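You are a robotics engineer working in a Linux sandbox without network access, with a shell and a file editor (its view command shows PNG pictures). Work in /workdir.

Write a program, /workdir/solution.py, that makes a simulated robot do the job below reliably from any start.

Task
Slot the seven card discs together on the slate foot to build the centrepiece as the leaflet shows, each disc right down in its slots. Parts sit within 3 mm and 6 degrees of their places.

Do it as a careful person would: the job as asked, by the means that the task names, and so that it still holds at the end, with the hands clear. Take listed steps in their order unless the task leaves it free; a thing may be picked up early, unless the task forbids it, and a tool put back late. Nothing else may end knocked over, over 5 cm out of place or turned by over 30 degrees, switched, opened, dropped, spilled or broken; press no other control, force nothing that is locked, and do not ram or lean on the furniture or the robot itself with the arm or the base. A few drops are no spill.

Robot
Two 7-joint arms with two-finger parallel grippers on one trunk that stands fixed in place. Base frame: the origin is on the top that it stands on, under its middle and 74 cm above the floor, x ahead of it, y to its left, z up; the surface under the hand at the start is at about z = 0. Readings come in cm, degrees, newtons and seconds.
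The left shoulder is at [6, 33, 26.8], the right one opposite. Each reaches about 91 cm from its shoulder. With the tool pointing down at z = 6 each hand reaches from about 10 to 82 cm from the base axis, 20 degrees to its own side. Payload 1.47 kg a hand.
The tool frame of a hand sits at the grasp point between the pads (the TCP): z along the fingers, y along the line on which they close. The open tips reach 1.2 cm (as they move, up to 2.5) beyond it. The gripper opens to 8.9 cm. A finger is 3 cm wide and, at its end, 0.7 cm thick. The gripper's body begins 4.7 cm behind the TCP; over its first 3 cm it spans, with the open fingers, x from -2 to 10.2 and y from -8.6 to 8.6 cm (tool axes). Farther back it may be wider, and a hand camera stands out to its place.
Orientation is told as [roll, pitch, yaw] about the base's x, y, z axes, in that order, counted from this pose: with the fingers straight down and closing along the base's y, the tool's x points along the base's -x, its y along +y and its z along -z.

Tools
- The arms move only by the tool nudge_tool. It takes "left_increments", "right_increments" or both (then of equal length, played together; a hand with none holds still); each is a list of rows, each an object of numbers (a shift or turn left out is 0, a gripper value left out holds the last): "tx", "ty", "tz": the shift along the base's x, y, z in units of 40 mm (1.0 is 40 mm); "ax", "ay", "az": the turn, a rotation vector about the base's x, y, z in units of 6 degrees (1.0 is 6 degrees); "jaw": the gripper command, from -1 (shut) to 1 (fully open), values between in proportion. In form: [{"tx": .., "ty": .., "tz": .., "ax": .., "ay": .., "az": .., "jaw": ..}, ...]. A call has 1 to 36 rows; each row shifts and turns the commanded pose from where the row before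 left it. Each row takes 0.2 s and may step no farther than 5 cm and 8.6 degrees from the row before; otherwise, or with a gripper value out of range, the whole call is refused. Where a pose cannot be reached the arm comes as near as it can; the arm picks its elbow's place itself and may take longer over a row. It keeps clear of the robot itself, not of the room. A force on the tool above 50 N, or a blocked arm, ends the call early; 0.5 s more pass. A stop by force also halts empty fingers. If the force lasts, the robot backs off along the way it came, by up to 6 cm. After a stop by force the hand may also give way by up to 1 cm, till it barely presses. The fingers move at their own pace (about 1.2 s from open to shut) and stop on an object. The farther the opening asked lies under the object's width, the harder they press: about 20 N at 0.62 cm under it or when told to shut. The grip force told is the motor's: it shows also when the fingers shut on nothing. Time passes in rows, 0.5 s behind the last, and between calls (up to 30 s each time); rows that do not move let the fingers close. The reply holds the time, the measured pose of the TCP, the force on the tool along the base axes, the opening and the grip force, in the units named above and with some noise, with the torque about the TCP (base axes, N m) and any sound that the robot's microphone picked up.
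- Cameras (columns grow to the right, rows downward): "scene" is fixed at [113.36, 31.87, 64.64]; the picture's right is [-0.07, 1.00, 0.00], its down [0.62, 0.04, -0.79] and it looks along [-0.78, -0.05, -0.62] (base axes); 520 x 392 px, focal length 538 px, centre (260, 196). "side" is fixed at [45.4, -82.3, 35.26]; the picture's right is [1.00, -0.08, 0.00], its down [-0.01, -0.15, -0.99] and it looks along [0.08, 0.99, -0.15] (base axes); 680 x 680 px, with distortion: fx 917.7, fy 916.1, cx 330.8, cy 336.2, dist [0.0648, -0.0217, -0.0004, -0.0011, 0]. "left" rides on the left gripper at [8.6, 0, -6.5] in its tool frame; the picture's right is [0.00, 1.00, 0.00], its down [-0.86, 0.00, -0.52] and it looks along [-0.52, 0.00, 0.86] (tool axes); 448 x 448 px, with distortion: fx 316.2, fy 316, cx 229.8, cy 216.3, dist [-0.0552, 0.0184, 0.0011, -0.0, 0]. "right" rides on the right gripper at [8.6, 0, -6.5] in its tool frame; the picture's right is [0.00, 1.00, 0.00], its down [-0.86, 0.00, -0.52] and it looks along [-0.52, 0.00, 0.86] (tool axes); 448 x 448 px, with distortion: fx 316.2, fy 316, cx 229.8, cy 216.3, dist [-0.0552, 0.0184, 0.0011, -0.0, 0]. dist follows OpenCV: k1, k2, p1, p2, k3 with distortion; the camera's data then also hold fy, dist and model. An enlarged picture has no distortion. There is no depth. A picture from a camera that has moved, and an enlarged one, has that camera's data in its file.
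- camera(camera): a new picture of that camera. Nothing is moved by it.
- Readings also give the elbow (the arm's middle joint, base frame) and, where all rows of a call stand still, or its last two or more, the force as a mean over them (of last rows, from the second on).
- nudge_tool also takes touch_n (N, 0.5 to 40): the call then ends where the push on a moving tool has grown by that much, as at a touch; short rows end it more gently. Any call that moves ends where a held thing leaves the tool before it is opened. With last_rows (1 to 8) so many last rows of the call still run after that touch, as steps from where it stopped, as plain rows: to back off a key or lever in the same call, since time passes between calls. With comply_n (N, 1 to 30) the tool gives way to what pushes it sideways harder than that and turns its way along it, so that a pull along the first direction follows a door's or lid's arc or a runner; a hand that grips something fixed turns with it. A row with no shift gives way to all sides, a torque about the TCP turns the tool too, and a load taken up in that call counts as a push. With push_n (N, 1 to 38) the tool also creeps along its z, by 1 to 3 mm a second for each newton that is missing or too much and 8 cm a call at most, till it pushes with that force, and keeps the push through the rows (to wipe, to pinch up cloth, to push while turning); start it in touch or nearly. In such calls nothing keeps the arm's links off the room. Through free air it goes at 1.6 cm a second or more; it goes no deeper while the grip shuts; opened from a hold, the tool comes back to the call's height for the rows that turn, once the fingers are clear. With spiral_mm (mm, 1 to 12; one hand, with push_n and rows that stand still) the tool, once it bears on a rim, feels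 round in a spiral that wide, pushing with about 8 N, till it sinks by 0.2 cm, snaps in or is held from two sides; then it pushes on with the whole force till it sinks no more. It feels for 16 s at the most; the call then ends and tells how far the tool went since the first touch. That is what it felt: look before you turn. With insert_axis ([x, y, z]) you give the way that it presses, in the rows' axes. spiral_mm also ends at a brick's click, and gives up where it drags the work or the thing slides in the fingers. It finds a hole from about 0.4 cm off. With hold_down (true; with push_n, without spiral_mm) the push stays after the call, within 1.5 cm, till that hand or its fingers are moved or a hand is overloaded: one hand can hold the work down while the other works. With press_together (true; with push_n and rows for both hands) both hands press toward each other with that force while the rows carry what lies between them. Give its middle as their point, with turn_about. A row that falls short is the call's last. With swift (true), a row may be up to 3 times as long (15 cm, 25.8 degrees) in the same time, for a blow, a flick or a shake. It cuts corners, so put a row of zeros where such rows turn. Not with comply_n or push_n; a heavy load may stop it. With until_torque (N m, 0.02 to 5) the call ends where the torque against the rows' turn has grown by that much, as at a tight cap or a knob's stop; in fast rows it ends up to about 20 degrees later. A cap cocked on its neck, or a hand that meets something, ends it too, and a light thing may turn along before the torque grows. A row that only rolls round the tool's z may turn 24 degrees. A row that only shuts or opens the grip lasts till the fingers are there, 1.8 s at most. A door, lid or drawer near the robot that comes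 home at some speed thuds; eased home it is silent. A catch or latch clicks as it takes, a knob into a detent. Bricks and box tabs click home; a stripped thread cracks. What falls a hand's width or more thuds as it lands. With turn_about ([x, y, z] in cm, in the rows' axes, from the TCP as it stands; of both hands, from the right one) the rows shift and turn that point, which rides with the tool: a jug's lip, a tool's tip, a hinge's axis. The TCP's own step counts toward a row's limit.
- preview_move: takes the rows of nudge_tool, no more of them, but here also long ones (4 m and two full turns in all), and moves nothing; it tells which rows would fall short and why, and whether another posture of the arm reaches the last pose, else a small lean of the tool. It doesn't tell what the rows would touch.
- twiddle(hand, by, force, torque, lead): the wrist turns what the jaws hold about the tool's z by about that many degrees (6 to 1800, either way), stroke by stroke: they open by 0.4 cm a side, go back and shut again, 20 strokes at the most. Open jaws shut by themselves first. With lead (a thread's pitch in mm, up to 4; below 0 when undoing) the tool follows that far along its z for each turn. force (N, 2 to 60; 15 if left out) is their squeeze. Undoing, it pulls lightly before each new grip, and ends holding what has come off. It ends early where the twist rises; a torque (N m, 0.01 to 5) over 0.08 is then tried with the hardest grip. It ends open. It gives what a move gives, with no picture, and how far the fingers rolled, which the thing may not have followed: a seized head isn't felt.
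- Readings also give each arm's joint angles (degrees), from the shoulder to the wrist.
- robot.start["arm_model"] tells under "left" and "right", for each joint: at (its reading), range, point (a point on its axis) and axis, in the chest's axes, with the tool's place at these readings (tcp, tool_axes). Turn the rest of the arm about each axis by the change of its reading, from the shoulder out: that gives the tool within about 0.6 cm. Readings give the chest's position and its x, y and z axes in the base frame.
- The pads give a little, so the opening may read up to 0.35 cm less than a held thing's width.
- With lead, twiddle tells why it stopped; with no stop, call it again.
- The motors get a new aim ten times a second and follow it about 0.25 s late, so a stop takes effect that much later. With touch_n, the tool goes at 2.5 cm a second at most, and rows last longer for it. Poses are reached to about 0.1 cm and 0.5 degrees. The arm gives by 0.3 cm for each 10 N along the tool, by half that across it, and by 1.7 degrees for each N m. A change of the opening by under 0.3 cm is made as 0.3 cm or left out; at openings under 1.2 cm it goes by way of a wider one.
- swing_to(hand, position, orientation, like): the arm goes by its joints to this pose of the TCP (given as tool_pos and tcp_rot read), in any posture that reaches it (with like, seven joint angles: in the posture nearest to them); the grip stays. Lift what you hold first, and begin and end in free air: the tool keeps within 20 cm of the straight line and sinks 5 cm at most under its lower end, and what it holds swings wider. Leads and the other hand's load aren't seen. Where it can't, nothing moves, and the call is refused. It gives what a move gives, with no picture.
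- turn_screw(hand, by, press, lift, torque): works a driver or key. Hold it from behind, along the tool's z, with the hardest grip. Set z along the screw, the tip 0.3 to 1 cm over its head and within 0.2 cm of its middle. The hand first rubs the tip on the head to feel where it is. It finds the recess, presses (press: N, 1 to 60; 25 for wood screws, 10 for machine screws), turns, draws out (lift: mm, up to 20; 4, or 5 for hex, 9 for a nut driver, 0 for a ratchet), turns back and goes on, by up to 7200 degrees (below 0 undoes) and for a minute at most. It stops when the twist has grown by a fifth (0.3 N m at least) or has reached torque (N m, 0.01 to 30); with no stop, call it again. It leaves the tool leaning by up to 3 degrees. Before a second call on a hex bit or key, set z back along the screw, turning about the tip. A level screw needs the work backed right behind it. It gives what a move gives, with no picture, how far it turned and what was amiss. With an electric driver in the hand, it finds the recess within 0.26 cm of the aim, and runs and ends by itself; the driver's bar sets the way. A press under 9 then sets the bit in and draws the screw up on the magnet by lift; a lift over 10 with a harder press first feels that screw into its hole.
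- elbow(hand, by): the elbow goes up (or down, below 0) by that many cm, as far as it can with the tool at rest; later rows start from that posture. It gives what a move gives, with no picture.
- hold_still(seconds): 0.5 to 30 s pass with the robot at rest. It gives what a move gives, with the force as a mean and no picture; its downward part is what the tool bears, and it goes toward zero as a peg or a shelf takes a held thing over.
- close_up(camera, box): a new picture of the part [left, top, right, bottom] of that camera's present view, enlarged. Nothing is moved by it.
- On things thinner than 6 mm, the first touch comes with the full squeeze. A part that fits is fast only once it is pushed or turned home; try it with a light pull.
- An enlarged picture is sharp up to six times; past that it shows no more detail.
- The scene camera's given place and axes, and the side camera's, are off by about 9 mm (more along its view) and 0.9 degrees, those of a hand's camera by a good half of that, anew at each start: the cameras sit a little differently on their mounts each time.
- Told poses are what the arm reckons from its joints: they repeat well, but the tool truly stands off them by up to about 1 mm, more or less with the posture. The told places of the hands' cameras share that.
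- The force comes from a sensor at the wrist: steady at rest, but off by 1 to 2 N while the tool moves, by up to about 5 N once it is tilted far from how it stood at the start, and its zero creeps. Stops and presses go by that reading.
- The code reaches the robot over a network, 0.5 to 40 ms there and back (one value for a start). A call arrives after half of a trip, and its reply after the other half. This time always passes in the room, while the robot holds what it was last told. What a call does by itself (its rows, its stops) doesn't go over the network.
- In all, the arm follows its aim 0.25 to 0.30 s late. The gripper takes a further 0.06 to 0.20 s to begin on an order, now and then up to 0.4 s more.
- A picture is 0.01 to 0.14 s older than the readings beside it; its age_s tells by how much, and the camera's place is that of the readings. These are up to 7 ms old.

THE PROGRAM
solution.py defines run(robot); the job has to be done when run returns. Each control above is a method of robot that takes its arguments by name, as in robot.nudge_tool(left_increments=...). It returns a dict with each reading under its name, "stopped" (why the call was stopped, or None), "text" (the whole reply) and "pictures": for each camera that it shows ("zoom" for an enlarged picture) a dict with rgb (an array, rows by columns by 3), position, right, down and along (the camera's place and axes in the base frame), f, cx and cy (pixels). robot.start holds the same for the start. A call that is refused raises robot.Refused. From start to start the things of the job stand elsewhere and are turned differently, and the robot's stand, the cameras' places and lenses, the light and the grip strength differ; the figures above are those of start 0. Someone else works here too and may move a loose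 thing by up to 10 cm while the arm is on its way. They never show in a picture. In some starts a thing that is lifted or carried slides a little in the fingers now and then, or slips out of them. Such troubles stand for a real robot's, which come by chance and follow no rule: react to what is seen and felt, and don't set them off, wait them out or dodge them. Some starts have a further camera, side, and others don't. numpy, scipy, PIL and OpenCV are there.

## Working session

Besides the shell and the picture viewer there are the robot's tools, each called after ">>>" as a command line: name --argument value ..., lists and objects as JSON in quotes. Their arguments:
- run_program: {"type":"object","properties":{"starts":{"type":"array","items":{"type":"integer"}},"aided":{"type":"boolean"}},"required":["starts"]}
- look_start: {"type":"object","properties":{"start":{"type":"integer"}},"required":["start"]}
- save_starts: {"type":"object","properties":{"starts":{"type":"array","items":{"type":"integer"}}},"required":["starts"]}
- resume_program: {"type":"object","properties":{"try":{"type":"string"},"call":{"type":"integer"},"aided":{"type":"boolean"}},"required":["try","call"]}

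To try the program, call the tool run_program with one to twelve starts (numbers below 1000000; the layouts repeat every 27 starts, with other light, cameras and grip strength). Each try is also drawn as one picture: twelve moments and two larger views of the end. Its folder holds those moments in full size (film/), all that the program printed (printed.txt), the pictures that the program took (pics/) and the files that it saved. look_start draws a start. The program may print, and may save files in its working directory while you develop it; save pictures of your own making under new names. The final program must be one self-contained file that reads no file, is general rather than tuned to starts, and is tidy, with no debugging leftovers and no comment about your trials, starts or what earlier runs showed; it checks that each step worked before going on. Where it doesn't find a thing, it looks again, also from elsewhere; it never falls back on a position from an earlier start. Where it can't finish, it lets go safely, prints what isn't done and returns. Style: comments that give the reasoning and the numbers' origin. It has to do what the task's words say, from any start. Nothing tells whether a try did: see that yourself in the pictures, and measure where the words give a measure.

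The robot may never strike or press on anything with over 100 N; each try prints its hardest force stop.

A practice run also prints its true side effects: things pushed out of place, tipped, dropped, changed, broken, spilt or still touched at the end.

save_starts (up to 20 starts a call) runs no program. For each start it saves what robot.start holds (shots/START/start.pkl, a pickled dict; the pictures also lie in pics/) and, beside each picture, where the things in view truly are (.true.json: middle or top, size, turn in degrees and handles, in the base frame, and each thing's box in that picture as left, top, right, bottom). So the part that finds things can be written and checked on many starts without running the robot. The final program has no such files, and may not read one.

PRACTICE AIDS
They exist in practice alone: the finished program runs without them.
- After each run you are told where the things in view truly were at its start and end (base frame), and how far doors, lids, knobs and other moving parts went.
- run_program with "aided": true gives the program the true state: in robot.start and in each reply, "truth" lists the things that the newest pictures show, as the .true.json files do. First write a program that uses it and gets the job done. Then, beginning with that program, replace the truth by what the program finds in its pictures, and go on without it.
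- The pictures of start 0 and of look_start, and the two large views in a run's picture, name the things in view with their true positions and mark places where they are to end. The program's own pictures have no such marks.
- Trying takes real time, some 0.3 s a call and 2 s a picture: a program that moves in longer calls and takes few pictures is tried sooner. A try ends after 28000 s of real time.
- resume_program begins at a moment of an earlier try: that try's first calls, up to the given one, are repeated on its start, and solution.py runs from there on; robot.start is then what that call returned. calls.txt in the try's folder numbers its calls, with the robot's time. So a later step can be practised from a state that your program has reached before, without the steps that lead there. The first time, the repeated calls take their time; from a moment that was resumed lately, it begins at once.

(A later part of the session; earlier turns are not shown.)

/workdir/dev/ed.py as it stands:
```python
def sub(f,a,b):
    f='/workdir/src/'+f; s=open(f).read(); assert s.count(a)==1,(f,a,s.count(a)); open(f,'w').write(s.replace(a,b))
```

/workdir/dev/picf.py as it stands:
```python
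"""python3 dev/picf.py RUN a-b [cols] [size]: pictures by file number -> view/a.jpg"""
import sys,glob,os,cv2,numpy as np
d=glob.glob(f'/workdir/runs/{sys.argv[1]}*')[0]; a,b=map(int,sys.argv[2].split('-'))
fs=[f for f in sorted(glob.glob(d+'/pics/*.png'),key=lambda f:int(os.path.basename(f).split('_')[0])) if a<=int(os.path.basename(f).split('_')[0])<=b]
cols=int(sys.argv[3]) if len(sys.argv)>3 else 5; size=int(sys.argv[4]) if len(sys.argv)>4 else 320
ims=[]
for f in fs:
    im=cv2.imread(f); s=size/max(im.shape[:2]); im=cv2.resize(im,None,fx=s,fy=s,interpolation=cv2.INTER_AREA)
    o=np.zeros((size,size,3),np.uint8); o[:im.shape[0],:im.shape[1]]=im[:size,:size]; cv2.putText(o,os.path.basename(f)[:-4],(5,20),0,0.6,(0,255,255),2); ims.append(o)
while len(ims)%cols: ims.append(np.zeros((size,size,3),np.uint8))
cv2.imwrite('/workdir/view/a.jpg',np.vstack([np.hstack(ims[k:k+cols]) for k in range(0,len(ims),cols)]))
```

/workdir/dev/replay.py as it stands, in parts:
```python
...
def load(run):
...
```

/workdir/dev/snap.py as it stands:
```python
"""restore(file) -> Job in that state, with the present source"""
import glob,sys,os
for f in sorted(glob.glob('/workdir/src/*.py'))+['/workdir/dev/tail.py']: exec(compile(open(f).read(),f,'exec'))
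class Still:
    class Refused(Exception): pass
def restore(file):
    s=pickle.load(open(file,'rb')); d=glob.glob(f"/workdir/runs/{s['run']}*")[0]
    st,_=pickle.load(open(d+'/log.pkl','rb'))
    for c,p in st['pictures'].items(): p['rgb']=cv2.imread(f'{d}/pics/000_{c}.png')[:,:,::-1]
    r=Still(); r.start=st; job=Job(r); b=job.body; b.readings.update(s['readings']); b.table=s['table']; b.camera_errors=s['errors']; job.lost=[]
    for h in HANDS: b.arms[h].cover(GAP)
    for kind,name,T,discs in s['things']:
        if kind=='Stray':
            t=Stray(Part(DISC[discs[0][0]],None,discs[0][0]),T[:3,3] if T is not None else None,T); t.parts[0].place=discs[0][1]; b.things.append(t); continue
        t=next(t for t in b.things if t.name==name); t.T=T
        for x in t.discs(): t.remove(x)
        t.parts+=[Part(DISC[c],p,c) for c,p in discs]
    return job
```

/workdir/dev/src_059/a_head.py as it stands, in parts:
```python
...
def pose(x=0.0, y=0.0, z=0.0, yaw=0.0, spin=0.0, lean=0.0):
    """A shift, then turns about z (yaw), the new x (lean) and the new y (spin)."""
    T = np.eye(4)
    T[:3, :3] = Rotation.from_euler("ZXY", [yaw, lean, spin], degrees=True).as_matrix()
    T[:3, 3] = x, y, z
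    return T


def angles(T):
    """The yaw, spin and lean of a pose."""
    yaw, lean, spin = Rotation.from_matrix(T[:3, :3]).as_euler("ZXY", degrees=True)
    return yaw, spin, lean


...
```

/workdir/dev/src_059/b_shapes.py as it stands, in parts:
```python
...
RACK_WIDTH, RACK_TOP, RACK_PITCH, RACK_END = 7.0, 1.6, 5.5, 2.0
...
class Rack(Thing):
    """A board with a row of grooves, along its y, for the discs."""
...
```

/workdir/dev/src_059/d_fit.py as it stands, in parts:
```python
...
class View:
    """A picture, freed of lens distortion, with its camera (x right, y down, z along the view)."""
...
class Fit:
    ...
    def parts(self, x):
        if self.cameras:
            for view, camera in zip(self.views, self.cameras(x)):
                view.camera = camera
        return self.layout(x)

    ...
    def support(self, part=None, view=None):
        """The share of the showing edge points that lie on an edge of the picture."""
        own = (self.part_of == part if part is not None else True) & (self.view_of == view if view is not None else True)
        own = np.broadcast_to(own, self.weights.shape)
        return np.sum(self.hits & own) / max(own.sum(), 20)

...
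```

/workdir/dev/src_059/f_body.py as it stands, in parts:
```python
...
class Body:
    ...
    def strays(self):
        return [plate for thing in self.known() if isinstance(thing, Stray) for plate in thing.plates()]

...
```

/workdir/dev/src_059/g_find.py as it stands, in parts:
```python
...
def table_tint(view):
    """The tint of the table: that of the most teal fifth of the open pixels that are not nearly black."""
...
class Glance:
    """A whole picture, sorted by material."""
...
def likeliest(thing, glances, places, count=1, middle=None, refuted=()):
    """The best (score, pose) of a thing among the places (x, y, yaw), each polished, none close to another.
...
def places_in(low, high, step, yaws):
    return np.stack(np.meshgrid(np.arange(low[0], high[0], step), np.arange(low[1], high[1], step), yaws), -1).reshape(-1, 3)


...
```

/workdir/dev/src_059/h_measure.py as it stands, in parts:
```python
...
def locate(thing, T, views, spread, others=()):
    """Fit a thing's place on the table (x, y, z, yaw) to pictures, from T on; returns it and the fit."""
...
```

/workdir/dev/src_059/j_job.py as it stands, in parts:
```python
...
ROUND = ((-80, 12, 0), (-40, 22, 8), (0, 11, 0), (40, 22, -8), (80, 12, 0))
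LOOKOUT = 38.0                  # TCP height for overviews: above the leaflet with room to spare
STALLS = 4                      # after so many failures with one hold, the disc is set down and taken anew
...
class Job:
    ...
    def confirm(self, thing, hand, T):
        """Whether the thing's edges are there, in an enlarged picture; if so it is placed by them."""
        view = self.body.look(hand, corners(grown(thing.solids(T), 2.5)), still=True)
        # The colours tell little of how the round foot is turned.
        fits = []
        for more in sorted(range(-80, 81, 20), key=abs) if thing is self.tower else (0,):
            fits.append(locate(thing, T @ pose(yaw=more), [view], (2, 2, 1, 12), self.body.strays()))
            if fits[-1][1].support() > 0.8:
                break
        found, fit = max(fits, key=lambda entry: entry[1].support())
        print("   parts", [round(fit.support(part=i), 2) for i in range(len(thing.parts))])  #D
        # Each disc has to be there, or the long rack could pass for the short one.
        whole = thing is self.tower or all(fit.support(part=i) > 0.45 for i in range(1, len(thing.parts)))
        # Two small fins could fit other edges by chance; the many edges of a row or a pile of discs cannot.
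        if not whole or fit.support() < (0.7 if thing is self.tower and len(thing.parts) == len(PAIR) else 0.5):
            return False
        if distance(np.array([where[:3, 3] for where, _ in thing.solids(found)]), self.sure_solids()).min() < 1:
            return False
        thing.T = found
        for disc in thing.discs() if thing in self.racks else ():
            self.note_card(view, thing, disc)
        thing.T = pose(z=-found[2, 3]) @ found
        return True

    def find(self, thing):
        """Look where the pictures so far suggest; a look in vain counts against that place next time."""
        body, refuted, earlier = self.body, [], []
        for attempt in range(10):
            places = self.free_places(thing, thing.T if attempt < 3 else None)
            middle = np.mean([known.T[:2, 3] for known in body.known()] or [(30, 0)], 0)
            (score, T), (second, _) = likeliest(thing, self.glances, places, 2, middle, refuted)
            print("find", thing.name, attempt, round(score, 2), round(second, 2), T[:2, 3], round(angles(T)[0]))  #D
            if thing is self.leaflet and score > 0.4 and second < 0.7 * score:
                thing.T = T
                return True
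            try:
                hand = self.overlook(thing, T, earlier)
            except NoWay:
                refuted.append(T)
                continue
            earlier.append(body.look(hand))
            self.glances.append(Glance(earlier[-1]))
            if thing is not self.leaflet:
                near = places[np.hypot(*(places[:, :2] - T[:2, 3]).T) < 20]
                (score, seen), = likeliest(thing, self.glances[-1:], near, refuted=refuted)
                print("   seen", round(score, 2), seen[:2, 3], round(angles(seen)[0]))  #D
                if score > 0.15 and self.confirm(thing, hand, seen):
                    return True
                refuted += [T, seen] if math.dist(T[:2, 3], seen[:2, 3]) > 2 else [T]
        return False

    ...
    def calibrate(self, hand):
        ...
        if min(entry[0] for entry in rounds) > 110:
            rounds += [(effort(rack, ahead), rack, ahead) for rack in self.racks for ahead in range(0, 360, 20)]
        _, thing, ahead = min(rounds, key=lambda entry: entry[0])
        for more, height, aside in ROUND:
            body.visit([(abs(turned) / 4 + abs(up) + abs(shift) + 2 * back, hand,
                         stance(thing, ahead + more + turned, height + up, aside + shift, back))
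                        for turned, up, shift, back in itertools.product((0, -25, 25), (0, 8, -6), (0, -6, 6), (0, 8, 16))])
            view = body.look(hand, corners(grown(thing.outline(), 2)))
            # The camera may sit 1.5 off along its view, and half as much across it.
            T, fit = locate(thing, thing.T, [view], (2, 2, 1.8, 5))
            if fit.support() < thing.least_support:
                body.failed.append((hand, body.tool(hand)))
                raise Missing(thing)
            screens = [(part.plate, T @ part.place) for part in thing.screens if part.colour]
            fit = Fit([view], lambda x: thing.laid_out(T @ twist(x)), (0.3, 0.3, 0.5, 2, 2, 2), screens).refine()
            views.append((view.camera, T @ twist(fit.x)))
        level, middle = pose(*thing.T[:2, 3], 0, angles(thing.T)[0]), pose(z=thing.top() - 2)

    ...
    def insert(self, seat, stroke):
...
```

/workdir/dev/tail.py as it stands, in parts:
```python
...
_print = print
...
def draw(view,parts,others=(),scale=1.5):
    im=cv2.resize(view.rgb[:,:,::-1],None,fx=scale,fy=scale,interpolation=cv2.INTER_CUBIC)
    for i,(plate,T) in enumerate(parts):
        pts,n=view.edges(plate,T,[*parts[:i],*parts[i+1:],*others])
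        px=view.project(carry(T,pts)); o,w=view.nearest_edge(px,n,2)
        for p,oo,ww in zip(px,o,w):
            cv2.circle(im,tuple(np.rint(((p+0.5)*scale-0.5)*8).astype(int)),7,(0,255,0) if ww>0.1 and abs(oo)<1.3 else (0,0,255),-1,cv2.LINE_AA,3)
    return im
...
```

View /workdir/view/a.jpg

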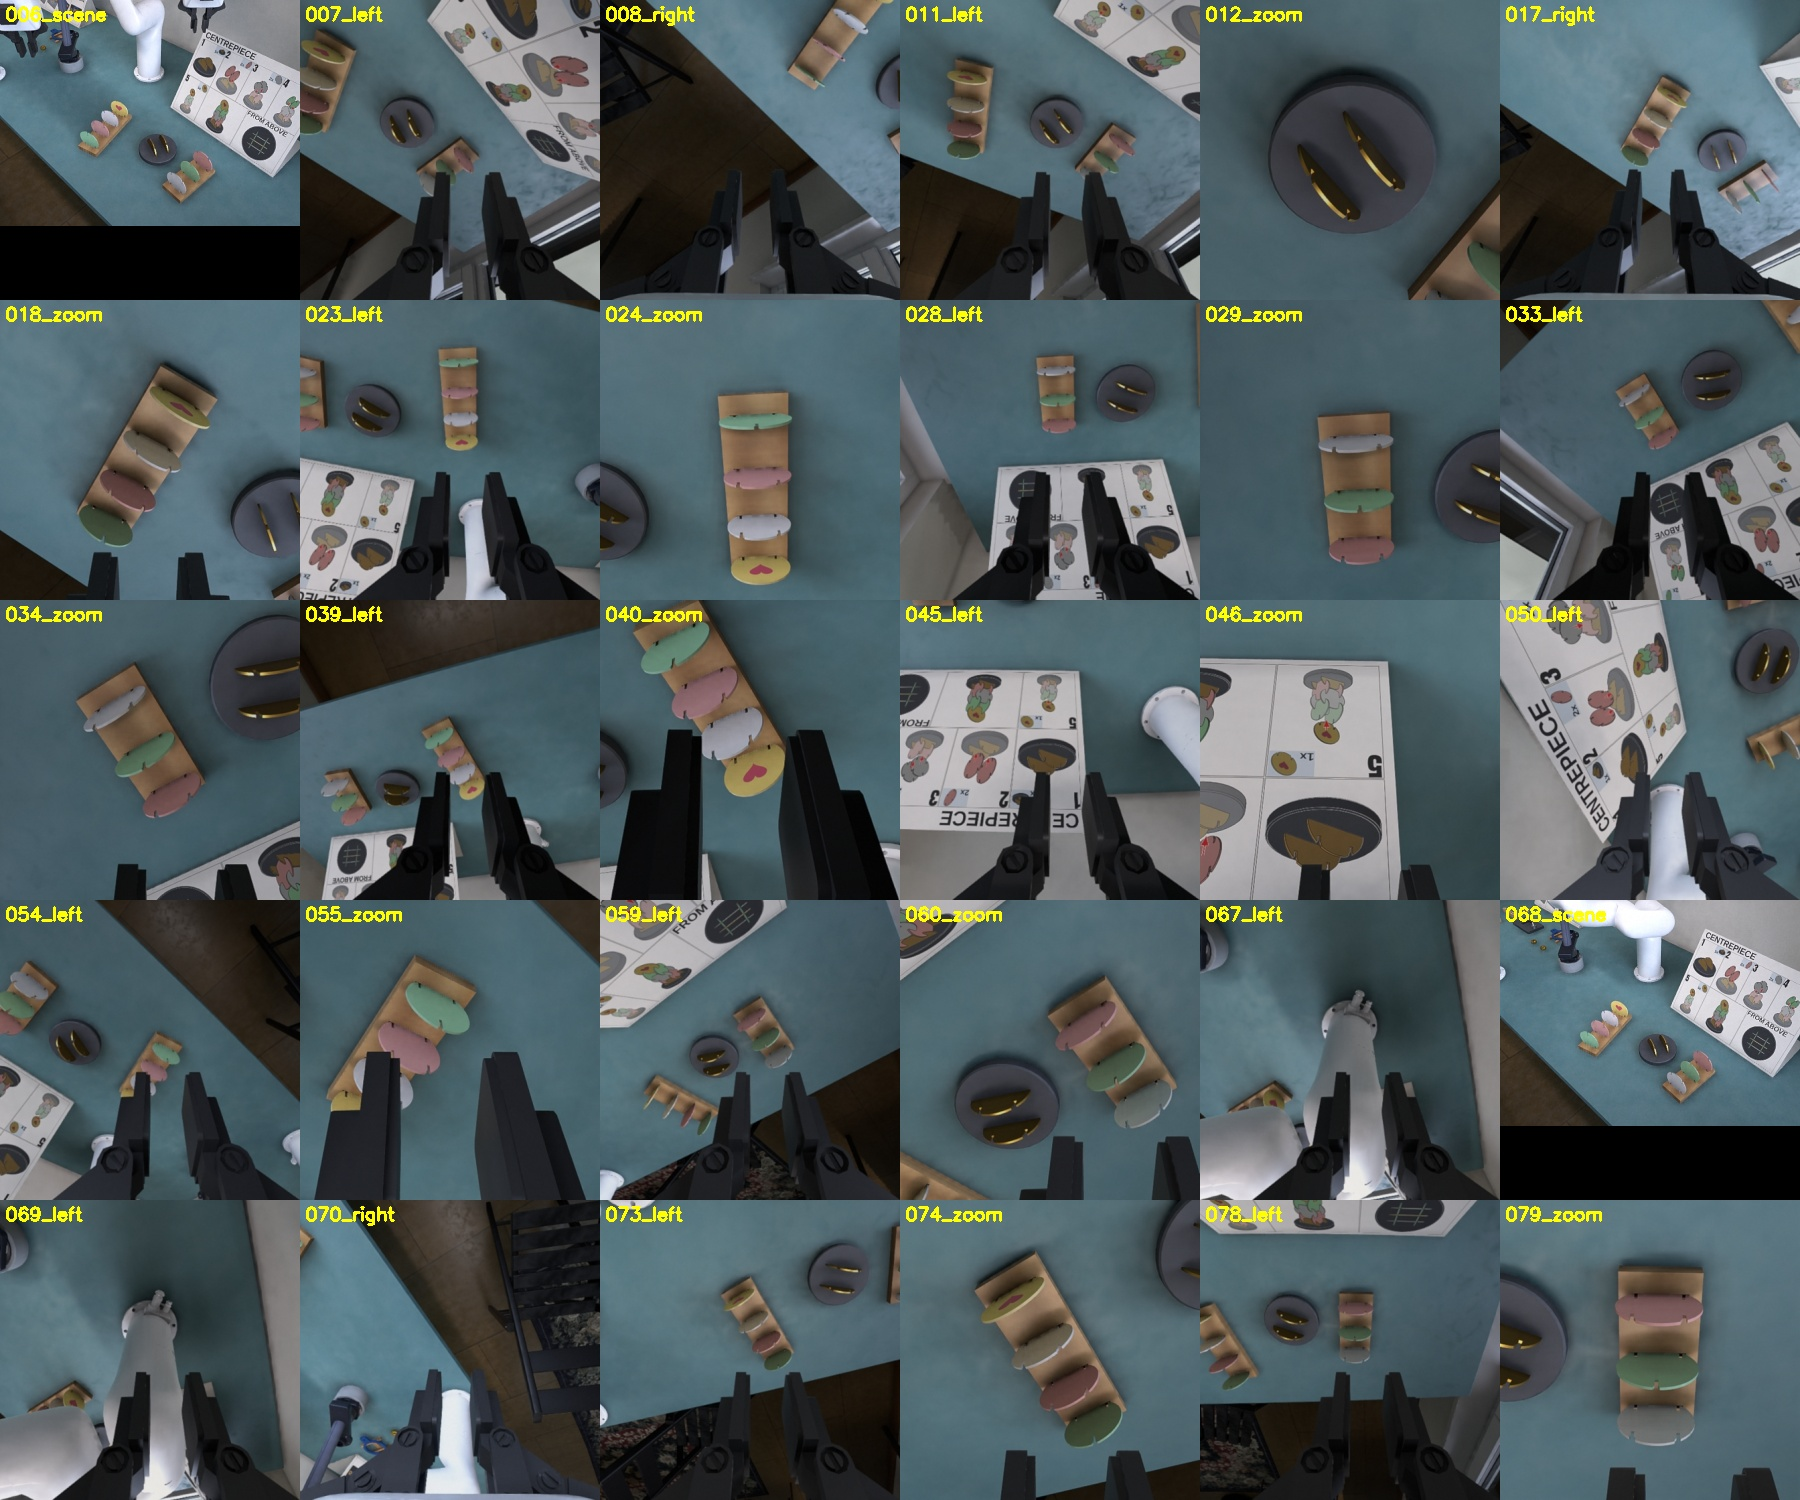

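```bash
cd /workdir; cat src/d_fit.py src/h_measure.py; cat runs/059_start114/pics/018_zoom.json
```

```text
# ---------------------------------------------------------------- fitting shapes to pictures

class View:
    """A picture, freed of lens distortion, with its camera (x right, y down, z along the view)."""

    def __init__(self, picture):
        self.f, self.centre = picture["f"], np.array([picture["cx"], picture["cy"]])
        self.rgb = np.ascontiguousarray(picture["rgb"], np.uint8)
        if "dist" in picture:
            lens = [np.array([[self.f, 0, self.centre[0] - 0.5], [0, fy, self.centre[1] - 0.5], [0, 0, 1]])
                    for fy in (picture["fy"], self.f)]
            self.rgb = cv2.undistort(self.rgb, lens[0], np.array(picture["dist"], float), None, lens[1])
        self.size = np.array(self.rgb.shape[1::-1])
        self.camera = np.eye(4)
        self.camera[:3, :3] = Rotation.from_matrix(np.c_[picture["right"], picture["down"], picture["along"]]).as_matrix()
        self.camera[:3, 3] = picture["position"]
        self.in_front = []          # (plate, pose) of things that only hide others, like the fingers
        # The square root evens out edges in shadow and in light.
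        self.smooth = cv2.GaussianBlur(16 * np.sqrt(self.rgb.astype(np.float32) + 12), (0, 0), 0.9)
        self.slopes = [cv2.Sobel(self.smooth, cv2.CV_32F, dx, 1 - dx, scale=1 / 8) for dx in (1, 0)]
        self.steepness = np.sqrt(np.sum(self.slopes[0] ** 2 + self.slopes[1] ** 2, 2)) + 1e-6
        self.grain = max(0.4, float(np.median(self.steepness)))     # most pixels lie on no edge

    def project(self, points):
        q = carry(inv(self.camera), points)
        return self.centre - 0.5 + self.f * q[..., :2] / np.maximum(q[..., 2:], 1e-3)

    def rays(self, pixels):
        return unit(np.c_[(pixels + 0.5 - self.centre) / self.f, np.ones(len(pixels))] @ self.camera[:3, :3].T)

    def inside(self, pixels, margin=3):
        return np.all((pixels >= margin) & (pixels < self.size - 1 - margin), axis=-1)

    def shadow(self, points):
        """The mask of the pixels that a convex body with these corners covers."""
        mask = np.zeros(self.rgb.shape[:2], np.uint8)
        points = points[carry(inv(self.camera), points)[:, 2] > 1]
        if len(points):
            cv2.fillConvexPoly(mask, cv2.convexHull(np.rint(self.project(points)).astype(np.int32)), 1)
        return mask

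    def blank(self, spheres, solids):
        """Note which pixels are open: those off the border that show no finger and none of the robot's spheres and solids."""
        self.open = np.pad(np.ones(self.size[::-1] - 2, np.uint8), 1)
        depths = carry(inv(self.camera), spheres[:, :3])[:, 2]
        for pixel, depth, radius in zip(self.project(spheres[:, :3]), depths, spheres[:, 3]):
            if depth > radius + 1:
                cv2.circle(self.open, np.rint(pixel).astype(int), round(self.f * radius / depth), 0, -1)
        for points in [carry(T, plate.points) for plate, T in self.in_front] + [corners([solid]) for solid in solids]:
            self.open &= 1 - self.shadow(points)

    def pixels_per_cm(self, point):
        return self.f / np.linalg.norm(point - self.camera[:3, 3])

    def edges(self, plate, T, others=()):
        """Points of a plate's edges that show here (plate's frame), and their normals in the picture."""
        eye = self.camera[:3, 3]
        index = np.flatnonzero(plate.showing(carry(inv(T), eye)))
        index = index[self.inside(self.project(carry(T, plate.points[index])))]
        for hider, where in [(plate, T), *others, *self.in_front]:
            index = index[~hider.hides(carry(inv(where), eye), carry(inv(where) @ T, plate.points[index]))]
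        points = plate.points[index]
        along = self.project(carry(T, points + 0.01 * plate.directions[index])) - self.project(carry(T, points))
        # An edge that points at the camera shrinks to nothing and has no normal.
        long_enough = np.linalg.norm(along, axis=1) > 0.002 * self.pixels_per_cm(T[:3, 3])
        return points[long_enough], unit(along[long_enough])[:, ::-1] * [1, -1]

    def certainty(self, steepness):
        """0 for a change of colour that grain could make, rising to 1 for a clear edge."""
        return np.clip((steepness - 1.6 * self.grain) / (2 + 2 * self.grain), 0, 1)

    def nearest_edge(self, pixels, normals, reach):
        """Distance along each normal to the likeliest edge, and that edge's certainty."""
        if not len(pixels):
            return np.zeros(0), np.zeros(0)
        grid = (pixels[:, None, None] + np.arange(-reach - 2, reach + 3)[:, None, None] * normals[:, None, None]
                + np.arange(-1, 2)[:, None] * (normals[:, ::-1] * [1, -1])[:, None, None]).astype(np.float32)
        colours = cv2.remap(self.smooth, grid.reshape(len(pixels), -1, 2), None, cv2.INTER_LINEAR,
                            borderMode=cv2.BORDER_REPLICATE).reshape(*grid.shape[:3], 3).mean(2)
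        g = np.linalg.norm(colours[:, 2:] - colours[:, :-2], axis=2) / 2
        before, here, after = g[:, :-2], g[:, 1:-1], g[:, 2:]
        offsets = np.arange(-reach, reach + 1) + 0.5 * (before - after) / np.minimum(before - 2 * here + after, -1e-6)
        weight = np.where((here >= before) & (here > after), self.certainty(here), 0)
        best = np.argmax(weight * np.exp(-1.5 * np.minimum(np.abs(offsets) / reach, 3) ** 2), axis=1)
        rows = np.arange(len(pixels))
        return np.where(weight[rows, best] > 0, offsets[rows, best], 0), weight[rows, best]

    def edge_maps(self, tolerance):
        """For eight directions, how much of such an edge lies within so many pixels."""
        size = 2 * int(tolerance / 2) + 1
        maps = []
        for a in np.arange(8) * math.pi / 8:
            g = np.linalg.norm(self.slopes[0] * math.cos(a) + self.slopes[1] * math.sin(a), axis=2)
            g = cv2.dilate(cv2.blur(self.certainty(g) * (g / self.steepness) ** 8, (3, 3)), np.ones((size, size)))
            maps.append(cv2.GaussianBlur(g, (0, 0), max(0.5, tolerance / 2)))
        return np.array(maps)


class Fit:
    """Lays a model on pictures.

    layout(x) gives the model as a list of (plate, pose) for parameters x that are within about
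    `spread` of zero.  `others` only hide parts of it.  cameras(x), if given, moves the views too.
    """

    def __init__(self, views, layout, spread, others=(), cameras=None):
        self.views, self.layout, self.others, self.cameras = views, layout, list(others), cameras
        self.spread = np.array(spread, float)
        self.x = np.zeros(len(spread))

    def parts(self, x):
        if self.cameras:
            for view, camera in zip(self.views, self.cameras(x)):
                view.camera = camera
        return self.layout(x)

    def linearise(self):
        """The model's edge points in all views, and how their pixels move with the parameters."""
        parts = self.parts(self.x)
        groups = [(k, i, *view.edges(plate, T, parts[:i] + parts[i + 1:] + self.others))
                  for k, view in enumerate(self.views) for i, (plate, T) in enumerate(parts)]

        def pixels(x):
            poses = [T for _, T in self.parts(x)]
            return np.vstack([self.views[k].project(carry(poses[i], points)) for k, i, points, _ in groups])

        moved = np.stack([pixels(self.x + d) for d in np.diag(self.spread / 1000)], axis=-1)
        self.pixels = pixels(self.x)
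        self.slope = (moved - self.pixels[..., None]) * 1000
        self.points, self.normals = (np.vstack([g[j] for g in groups]) for j in (2, 3))
        self.view_of, self.part_of = (np.concatenate([np.full(len(g[2]), g[j]) for g in groups]) for j in (0, 1))
        self.across = np.einsum("ni,nij->nj", self.normals, self.slope)

    def search(self, share=1.0, beam=12):
        """Try the whole range of the parameters, coarse to fine, keeping the best few at each scale."""
        self.linearise()
        if len(self.pixels) < 10:
            return self
        some = slice(None, None, 1 + len(self.pixels) // 400)
        pixels, slope, view_of = self.pixels[some], self.slope[some] * share, self.view_of[some]
        direction = np.rint(np.arctan2(*self.normals[some].T[::-1]) * 8 / math.pi).astype(int) % 8
        # Step along the combinations of parameters that move the edges independently, each by a like number of pixels.
        _, gain, axes = np.linalg.svd(self.across * share / math.sqrt(len(self.across)), full_matrices=False)
        gain, reach = np.maximum(gain, 1e-6), np.abs(axes).sum(1)
        step = 1.5
        while np.prod(2 * np.rint(gain * reach / step) + 1) > 30000:
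            step *= 2
        tries, counts = np.zeros((1, len(self.x))), np.rint(gain * reach / step)
        while step > 1:
            steps = np.array(list(itertools.product(*(np.arange(-c, c + 1) for c in counts)))) * step / gain @ axes
            tries = np.unique((tries[:, None] + steps).reshape(-1, len(self.x)).round(6), axis=0)
            tries = tries[np.abs(tries).max(1) <= max(1.15, np.abs(tries).max(1).min())]
            score = np.zeros(len(tries))
            for k, view in enumerate(self.views):
                own, maps = view_of == k, view.edge_maps(1.3 * step)
                for rows in np.array_split(np.arange(len(tries)), 1 + len(tries) // 2000):
                    moved = pixels[own] + np.moveaxis(slope[own] @ tries[rows].T, -1, 0)
                    at = np.clip(moved + 0.5, 0, view.size - 1).astype(int)
                    score[rows] += maps[direction[own], at[..., 1], at[..., 0]].sum(1)
            tries = tries[np.argsort(-score)[:beam]]
            step /= 2
            counts = np.minimum(np.rint(gain * reach / step), 1)
        self.x = self.x + tries[0] * share * self.spread
        return self

    def match(self, reach):
        self.linearise()
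        self.offsets, self.weights = np.zeros((2, len(self.pixels)))
        for k, view in enumerate(self.views):
            own = self.view_of == k
            self.offsets[own], self.weights[own] = view.nearest_edge(self.pixels[own], self.normals[own], reach)
        self.hits = (self.weights > 0.1) & (np.abs(self.offsets) < 1.3)

    def refine(self, reaches=(5, 4, 3, 2, 2)):
        """Robust least squares on the distances to the nearest edges."""
        for reach in reaches:
            self.match(reach)
            step = np.zeros(len(self.x))
            for _ in range(6):
                # Far misses belong to other edges and count for little.
                w = self.weights / (1 + ((self.across @ step - self.offsets) / (reach / 2.5)) ** 2) ** 2
                normal = (self.across.T * w) @ self.across + np.eye(len(step))
                step = np.linalg.solve(normal, (self.across.T * w) @ self.offsets - self.x / self.spread)
            self.x = self.x + step * self.spread
        self.match(2)
        return self

    def support(self, part=None, view=None):
        """The share of the showing edge points that lie on an edge of the picture."""
        own = (self.part_of == part if part is not None else True) & (self.view_of == view if view is not None else True)
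        own = np.broadcast_to(own, self.weights.shape)
        return np.sum(self.hits & own) / max(own.sum(), 20)

    def least_support(self):
        return min(self.support(view=k) for k in range(len(self.views)))

    def slot_support(self):
        """The same for the slots of a disc; it is low if few of them show."""
        slots = np.hypot(*self.points[:, ::2].T) < RADIUS - 0.08
        return np.sum(self.hits[slots]) / (np.sum(slots) + 6)

    def tally(self):
        """Edge points that are in the pictures, less those that are not: it tells one outline from another."""
        return 2 * self.hits.sum() - len(self.hits)


# ---------------------------------------------------------------- measuring things

def viewpoint(target, yaw, height, back=0.0, aside=0.0, slant=0.0):
    """A tool pose over a target, drawn back to its camera's side and slanted that way about the target."""
    return pose(*target, yaw, -slant) @ pose(-back, aside, height) @ DOWN


def around(T, margin):
    """Points round the disc at T."""
    return corners(grown([(T, DISC_SOLID)], margin))


def facing(view, T):
    """From 1 or -1 for a camera square to one or the other face of the disc at T, to 0 for one that sees it edge-on."""
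    return unit(carry(inv(T), view.camera[:3, 3]))[1]


def locate(thing, T, views, spread, others=()):
    """Fit a thing's place on the table (x, y, z, yaw) to pictures, from T on; returns it and the fit."""
    T = pose(z=-T[2, 3]) @ T
    others = [*others, *((part.plate, T @ part.place) for part in thing.screens)]
    fit = Fit(views, lambda x: thing.laid_out(T @ pose(*x)), spread, others).search().search(0.25).refine()
    debug("locate " + thing.name, fit, T @ pose(*fit.x))  #D
    return T @ pose(*fit.x), fit


def free_fit(plate, T, views, spread, others=(), reaches=(7, 5, 4, 3, 2, 2), search=False):
    """Fit one plate, free in all six ways; returns its pose and the fit."""
    fit = Fit(views, lambda x: [(plate, T @ twist(x))], spread, others)
    if search:
        fit.search().search(0.25)
    return T @ twist(fit.refine(reaches).x), fit


def loose_fit(plate, T, views, others=()):
    """Fit a disc whose pose is known roughly and whose spin not at all: first its rim, then its slots."""
    T, _ = free_fit(BLANK, T, views, (0.7, 0.7, 0.7, 10, 0.01, 10), others, search=True)
    spins, fits = np.arange(0, 360, 4), []
    tallies = np.array([Fit(views, lambda x: [(plate, T @ pose(spin=spin + x[0]))], [2], others).refine([4]).tally()
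                        for spin in spins])
    for _ in range(4):
        spin = spins[np.argmax(tallies)]
        tallies[np.abs(wrap(spins - spin)) < 10] = tallies.min()
        fits.append(free_fit(plate, T @ pose(spin=spin), views, (0.2, 0.2, 0.2, 2, 2, 2), others))
    print("   spins", [(round(angles(inv(T) @ found)[1]), int(fit.tally())) for found, fit in fits])  #D
    return max(fits, key=lambda found: found[1].tally())


def misfits(view, T, others):
    """How badly the disc at T fits each kind of card, by its tint and by its slots; None if it hardly shows."""
    eye, side = view.camera[:3, 3], facing(view, T)
    # Spots on its upper part that miss the slots and the gold disc's heart.
    points = carry(T, [(x, np.sign(side) * THICK / 2, z) for x in np.linspace(-2.8, 2.8, 15) for z in np.linspace(-1, 2, 7)
                       if 1.7 < math.hypot(x, z) < 3.0 and (z < 1.5 or abs(x) < 1.5)])
    points = points[view.inside(view.project(points))]
    for plate, where in others + view.in_front:
        points = points[~plate.hides(carry(inv(where), eye), carry(inv(where), points))]
    if len(points) < 8 or abs(side) < 0.15:
        return None
    columns, rows = np.rint(view.project(points)).astype(int).T
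    seen = np.median(balanced(view)[rows, columns], 0)
    tallies = {colour: free_fit(DISC[colour], T, [view], (0.2, 0.1, 0.1, 0.5, 3, 1), others)[1].tally() for colour in CARDS}
    print("   card", seen, [round(float(unlikeness(seen, c))) for c in CARDS], [int(tallies[c]) for c in CARDS])  #D
    return {colour: unlikeness(seen, colour) - tallies[colour] / 2 for colour in CARDS}


def in_fingers(view, hold, tool):
    """The hold as the hand's own picture shows it, or as it was if the disc cannot be made out.

    A disc that is held by its faces shows edge-on, which only tells where its plane is.
    """
    plate, T = hold.disc.plate, tool @ hold.place
    if hold.by_rim:
        found, fit = free_fit(plate, T, [view], (0.1, 0.1, 0.1, 2, 2, 2))
        if fit.support() < 0.8 or fit.slot_support() < 0.55:
            found, fit = loose_fit(plate, T, [view])
            found = min((found @ same for same in symmetries(hold.disc.colour)), key=lambda alike: apart(alike, T))
        # Its middle can only be midway between the pads, which are 3 wide.
        if fit.slot_support() < 0.55 or np.any(np.abs(inv(tool) @ found)[:2, 3] > (1.5, 0.3)):
            return hold
    else:
        fit = Fit([view], lambda x: [(plate, T @ pose(y=x[0]))], [0.15]).search().refine()
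        found = T @ pose(y=fit.x[0])
    debug("in fingers", fit, inv(tool) @ found)  #D
    return Hold(hold.hand, hold.disc, inv(tool) @ found) if fit.support() > 0.55 else hold


def in_plane(view, hold, tool, others):
    """The hold as a picture of the disc's face shows it, or None; its spin stays as it was unless the slots show.

    Its weight may have slid it down by as much as the fingers overlap it, and turned it a little.
    """
    T, others, found = tool @ hold.place, others + fingers(tool, THICK), []
    for sunk in np.arange(0, 2.6, 0.8):
        start = pose(*sunk * (T[2, 1] * T[:3, 1] - (0, 0, 1))) @ T
        fit = Fit([view], lambda x, start=start: [(BLANK, start @ pose(x[0], 0, x[1]))], (0.9, 0.9), others).search().refine()
        found.append((fit.support(), fit.parts(fit.x)[0][1]))
    share, T = max(found, key=lambda entry: entry[0])
    print("   in plane", (inv(tool) @ T)[:3, 3], np.round([f[0] for f in found], 2))  #D
    if share < 0.55:
        return None
    found = []
    for spin in range(-20, 21, 4):
        fit = Fit([view], lambda x, spin=spin: [(hold.disc.plate, T @ pose(x[0], 0, x[1], spin=spin + x[2]))],
                  (0.05, 0.05, 2), others).refine((4, 3, 2, 2))
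        found.append((fit.slot_support(), fit.parts(fit.x)[0][1]))
    share, spun = max(found, key=lambda entry: entry[0])
    print("   in plane slots", (inv(tool) @ spun)[:3, 3], np.round(angles(inv(tool) @ spun), 1), np.round([f[0] for f in found], 2))  #D
    return Hold(hold.hand, hold.disc, inv(tool) @ (spun if share > 0.55 else T))
{"position": [19.34, 19.23, 43.8], "right": [0.0419, 0.9991, 0.0016], "down": [0.8543, -0.0366, 0.5184], "along": [0.518, -0.0204, -0.8551], "f": 631.7, "cx": 214.3, "cy": 303.7, "age_s": 0.128}
```

```bash
cd /workdir; cat > dev/t_114.py <<'E'
exec(open('/workdir/dev/snap.py').read())
import json
def vw(run,name):
    d=glob.glob(f'/workdir/runs/{run}*')[0]; p=json.load(open(f'{d}/pics/{name}.json')); p['rgb']=cv2.imread(f'{d}/pics/{name}.png')[:,:,::-1]; return View(p)
if __name__=='__main__':
  ims=[]
  for name in ('018_zoom','024_zoom','040_zoom','074_zoom'):
    v=vw('059_start114',name); r=Rack(4)
    for dx,dy,da in ((0,0,0),(1,0,0),(0,1.5,0),(0,-1.5,4),(1,1,-8)):
        T,fit=locate(r,pose(39.4,17.9,0,58)@pose(dx,dy,0,da),[v],(2,2,1,12))
        _print(name,T[:3,3],round(angles(T)[0],1),round(fit.support(),2),[round(fit.support(part=i),2) for i in range(5)],v.grain)
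    ims.append(draw(v,fit.parts(fit.x),scale=900/max(v.size))[:900,:900])
  cv2.imwrite('view/a.jpg',np.hstack([cv2.resize(i,(700,700)) for i in ims[:2]]))
E
python3 dev/t_114.py
```

```text
018_zoom [40.33 18.08 -1.92] 58.1 0.84 [0.77, 0.86, 0.81, 0.87, 0.9] 0.6589162349700928
018_zoom [40.33 18.08 -1.92] 58.1 0.84 [0.77, 0.86, 0.8, 0.87, 0.91] 0.6589162349700928
018_zoom [40.33 18.08 -1.92] 58.1 0.84 [0.77, 0.86, 0.8, 0.87, 0.9] 0.6589162349700928
018_zoom [40.33 18.08 -1.92] 58.1 0.84 [0.77, 0.86, 0.8, 0.87, 0.9] 0.6589162349700928
018_zoom [40.33 18.08 -1.92] 58.1 0.84 [0.77, 0.86, 0.8, 0.87, 0.9] 0.6589162349700928
024_zoom [39.31 16.74  0.34] 57.9 0.85 [0.82, 0.94, 0.83, 0.82, 0.85] 0.5078160762786865
024_zoom [39.31 16.74  0.34] 57.9 0.85 [0.82, 0.94, 0.82, 0.82, 0.84] 0.5078160762786865
024_zoom [39.31 16.74  0.34] 57.9 0.85 [0.82, 0.94, 0.82, 0.82, 0.84] 0.5078160762786865
024_zoom [39.31 16.74  0.34] 57.9 0.85 [0.81, 0.94, 0.83, 0.82, 0.84] 0.5078160762786865
024_zoom [39.31 16.74  0.34] 57.9 0.85 [0.82, 0.94, 0.82, 0.82, 0.84] 0.5078160762786865
040_zoom [38.93 16.86  0.29] 57.8 0.83 [0.96, 0.9, 0.89, 0.69, 0.76] 0.6997007131576538
040_zoom [38.93 16.87  0.29] 57.8 0.83 [0.96, 0.9, 0.89, 0.69, 0.76] 0.6997007131576538
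040_zoom [38.93 16.87  0.29] 57.8 0.83 [0.96, 0.9, 0.89, 0.69, 0.76] 0.6997007131576538
040_zoom [38.93 16.86  0.29] 57.8 0.83 [0.96, 0.9, 0.89, 0.69, 0.76] 0.6997007131576538
040_zoom [38.93 16.86  0.29] 57.8 0.83 [0.96, 0.9, 0.89, 0.69, 0.75] 0.6997007131576538
074_zoom [39.79 18.49  0.33] 58.0 0.8 [0.47, 0.84, 0.86, 0.88, 0.93] 0.5666970014572144
074_zoom [39.79 18.49  0.33] 58.0 0.8 [0.47, 0.84, 0.86, 0.88, 0.93] 0.5666970014572144
074_zoom [39.79 18.49  0.33] 58.0 0.8 [0.47, 0.84, 0.86, 0.88, 0.93] 0.5666970014572144
074_zoom [39.79 18.49  0.33] 58.0 0.8 [0.47, 0.85, 0.86, 0.88, 0.93] 0.5666970014572144
074_zoom [39.79 18.49  0.33] 58.0 0.8 [0.47, 0.84, 0.86, 0.88, 0.93] 0.5666970014572144
```

```bash
cd /workdir; cat > dev/t_114b.py <<'E'
exec(open('/workdir/dev/t_114.py').read().replace("__main__","x"))
r=Rack(4); refuted=[]
for whole,zoom in (('017_right','018_zoom'),('023_left','024_zoom'),('039_left','040_zoom')):
    w=vw('059_start114',whole); w.open=np.ones(w.rgb.shape[:2],np.uint8); w.open[255:,120:340]=0; w.balance=table_tint(w)
    g=Glance(w); near=places_in((25,3),(55,33),1.5,np.arange(0,180,15))
    for ref in (refuted,[]):
        (score,seen),=likeliest(r,[g],near,refuted=ref)
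        T,fit=locate(r,seen,[vw('059_start114',zoom)],(2,2,1,12))
        _print(whole,len(ref),round(score,2),seen[:2,3],angles(seen)[0],'->',T[:3,3],round(fit.support(),2),[round(fit.support(part=i),2) for i in range(5)])
        if ref is refuted: keep=seen
    refuted+= [keep]
E
python3 dev/t_114b.py
```

```text
017_right 0 0.62 [39.5 18. ] 59.99999999999999 -> [40.01 18.23 -1.37] 0.62 [0.86, 0.76, 0.64, 0.4, 0.41]
017_right 0 0.62 [39.5 18. ] 59.99999999999999 -> [40.01 18.23 -1.37] 0.62 [0.86, 0.76, 0.64, 0.4, 0.41]
023_left 1 0.6 [42.5 15. ] 57.5 -> [43.97 13.81  0.34] 0.66 [0.53, 0.0, 0.94, 0.83, 0.82]
023_left 0 0.76 [39.5 16.5] 59.99999999999999 -> [39.31 16.74  0.34] 0.85 [0.82, 0.94, 0.83, 0.82, 0.85]
039_left 2 0.23 [35. 19.] 62.50000000000001 -> [34.22 19.88  0.17] 0.61 [0.62, 0.89, 0.69, 0.73, 0.07]
039_left 0 0.46 [39.  16.5] 59.99999999999999 -> [38.93 16.86  0.29] 0.84 [0.96, 0.9, 0.89, 0.69, 0.76]
```

```bash
cd /workdir; python3 - <<'E'
import sys; sys.path.insert(0,'dev')
from ed import sub
sub('j_job.py','''                (score, seen), = likeliest(thing, self.glances[-1:], near, refuted=refuted)
''','''                (score, seen), = likeliest(thing, self.glances[-1:], near, refuted=refuted)
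                # Doubt is to choose between places, but it also pushes the best one aside, by up to a rack's pitch.
                (_, seen), = likeliest(thing, self.glances[-1:], near[np.hypot(*(near[:, :2] - seen[:2, 3]).T) < RACK_PITCH + 1])
''')
sub('j_job.py','''[view], (2, 2, 1, 12), self.body.strays()))''','''[view], (*CAMERA_PLAY, 12), self.body.strays()))''')
sub('j_job.py','''            # The camera may sit 1.5 off along its view, and half as much across it.
            T, fit = locate(thing, thing.T, [view], (2, 2, 1.8, 5))''','''            T, fit = locate(thing, thing.T, [view], (*CAMERA_PLAY, 5))''')
sub('j_job.py','''LOOKOUT = 38.0 ''','''CAMERA_PLAY = (2, 2, 2)         # how far off a hand's camera can place a thing before that: 5 mm and half a degree, thrice over
LOOKOUT = 38.0 ''')
E
sed -i 's/(2,2,1,12)/(2,2,2,12)/' dev/t_114b.py; python3 dev/t_114b.py; grep -n RACK_PITCH src/b_shapes.py | head -2; python3 dev/picf.py 059_start119 6-80 6 300
```

```text
017_right 0 0.62 [39.5 18. ] 59.99999999999999 -> [40.33 18.08 -1.92] 0.84 [0.77, 0.86, 0.81, 0.87, 0.91]
017_right 0 0.62 [39.5 18. ] 59.99999999999999 -> [40.33 18.08 -1.92] 0.84 [0.77, 0.86, 0.81, 0.87, 0.91]
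023_left 1 0.6 [42.5 15. ] 57.5 -> [43.97 13.81  0.34] 0.66 [0.52, 0.0, 0.94, 0.83, 0.82]
023_left 0 0.76 [39.5 16.5] 59.99999999999999 -> [39.31 16.74  0.34] 0.85 [0.81, 0.94, 0.82, 0.82, 0.84]
039_left 2 0.23 [35. 19.] 62.50000000000001 -> [34.22 19.88  0.17] 0.61 [0.62, 0.89, 0.69, 0.73, 0.07]
039_left 0 0.46 [39.  16.5] 59.99999999999999 -> [38.93 16.86  0.29] 0.84 [0.96, 0.9, 0.89, 0.69, 0.76]
12:RACK_WIDTH, RACK_TOP, RACK_PITCH, RACK_END = 7.0, 1.6, 5.5, 2.0
262:        self.length = RACK_PITCH * (count - 1) + 2 * RACK_END
```

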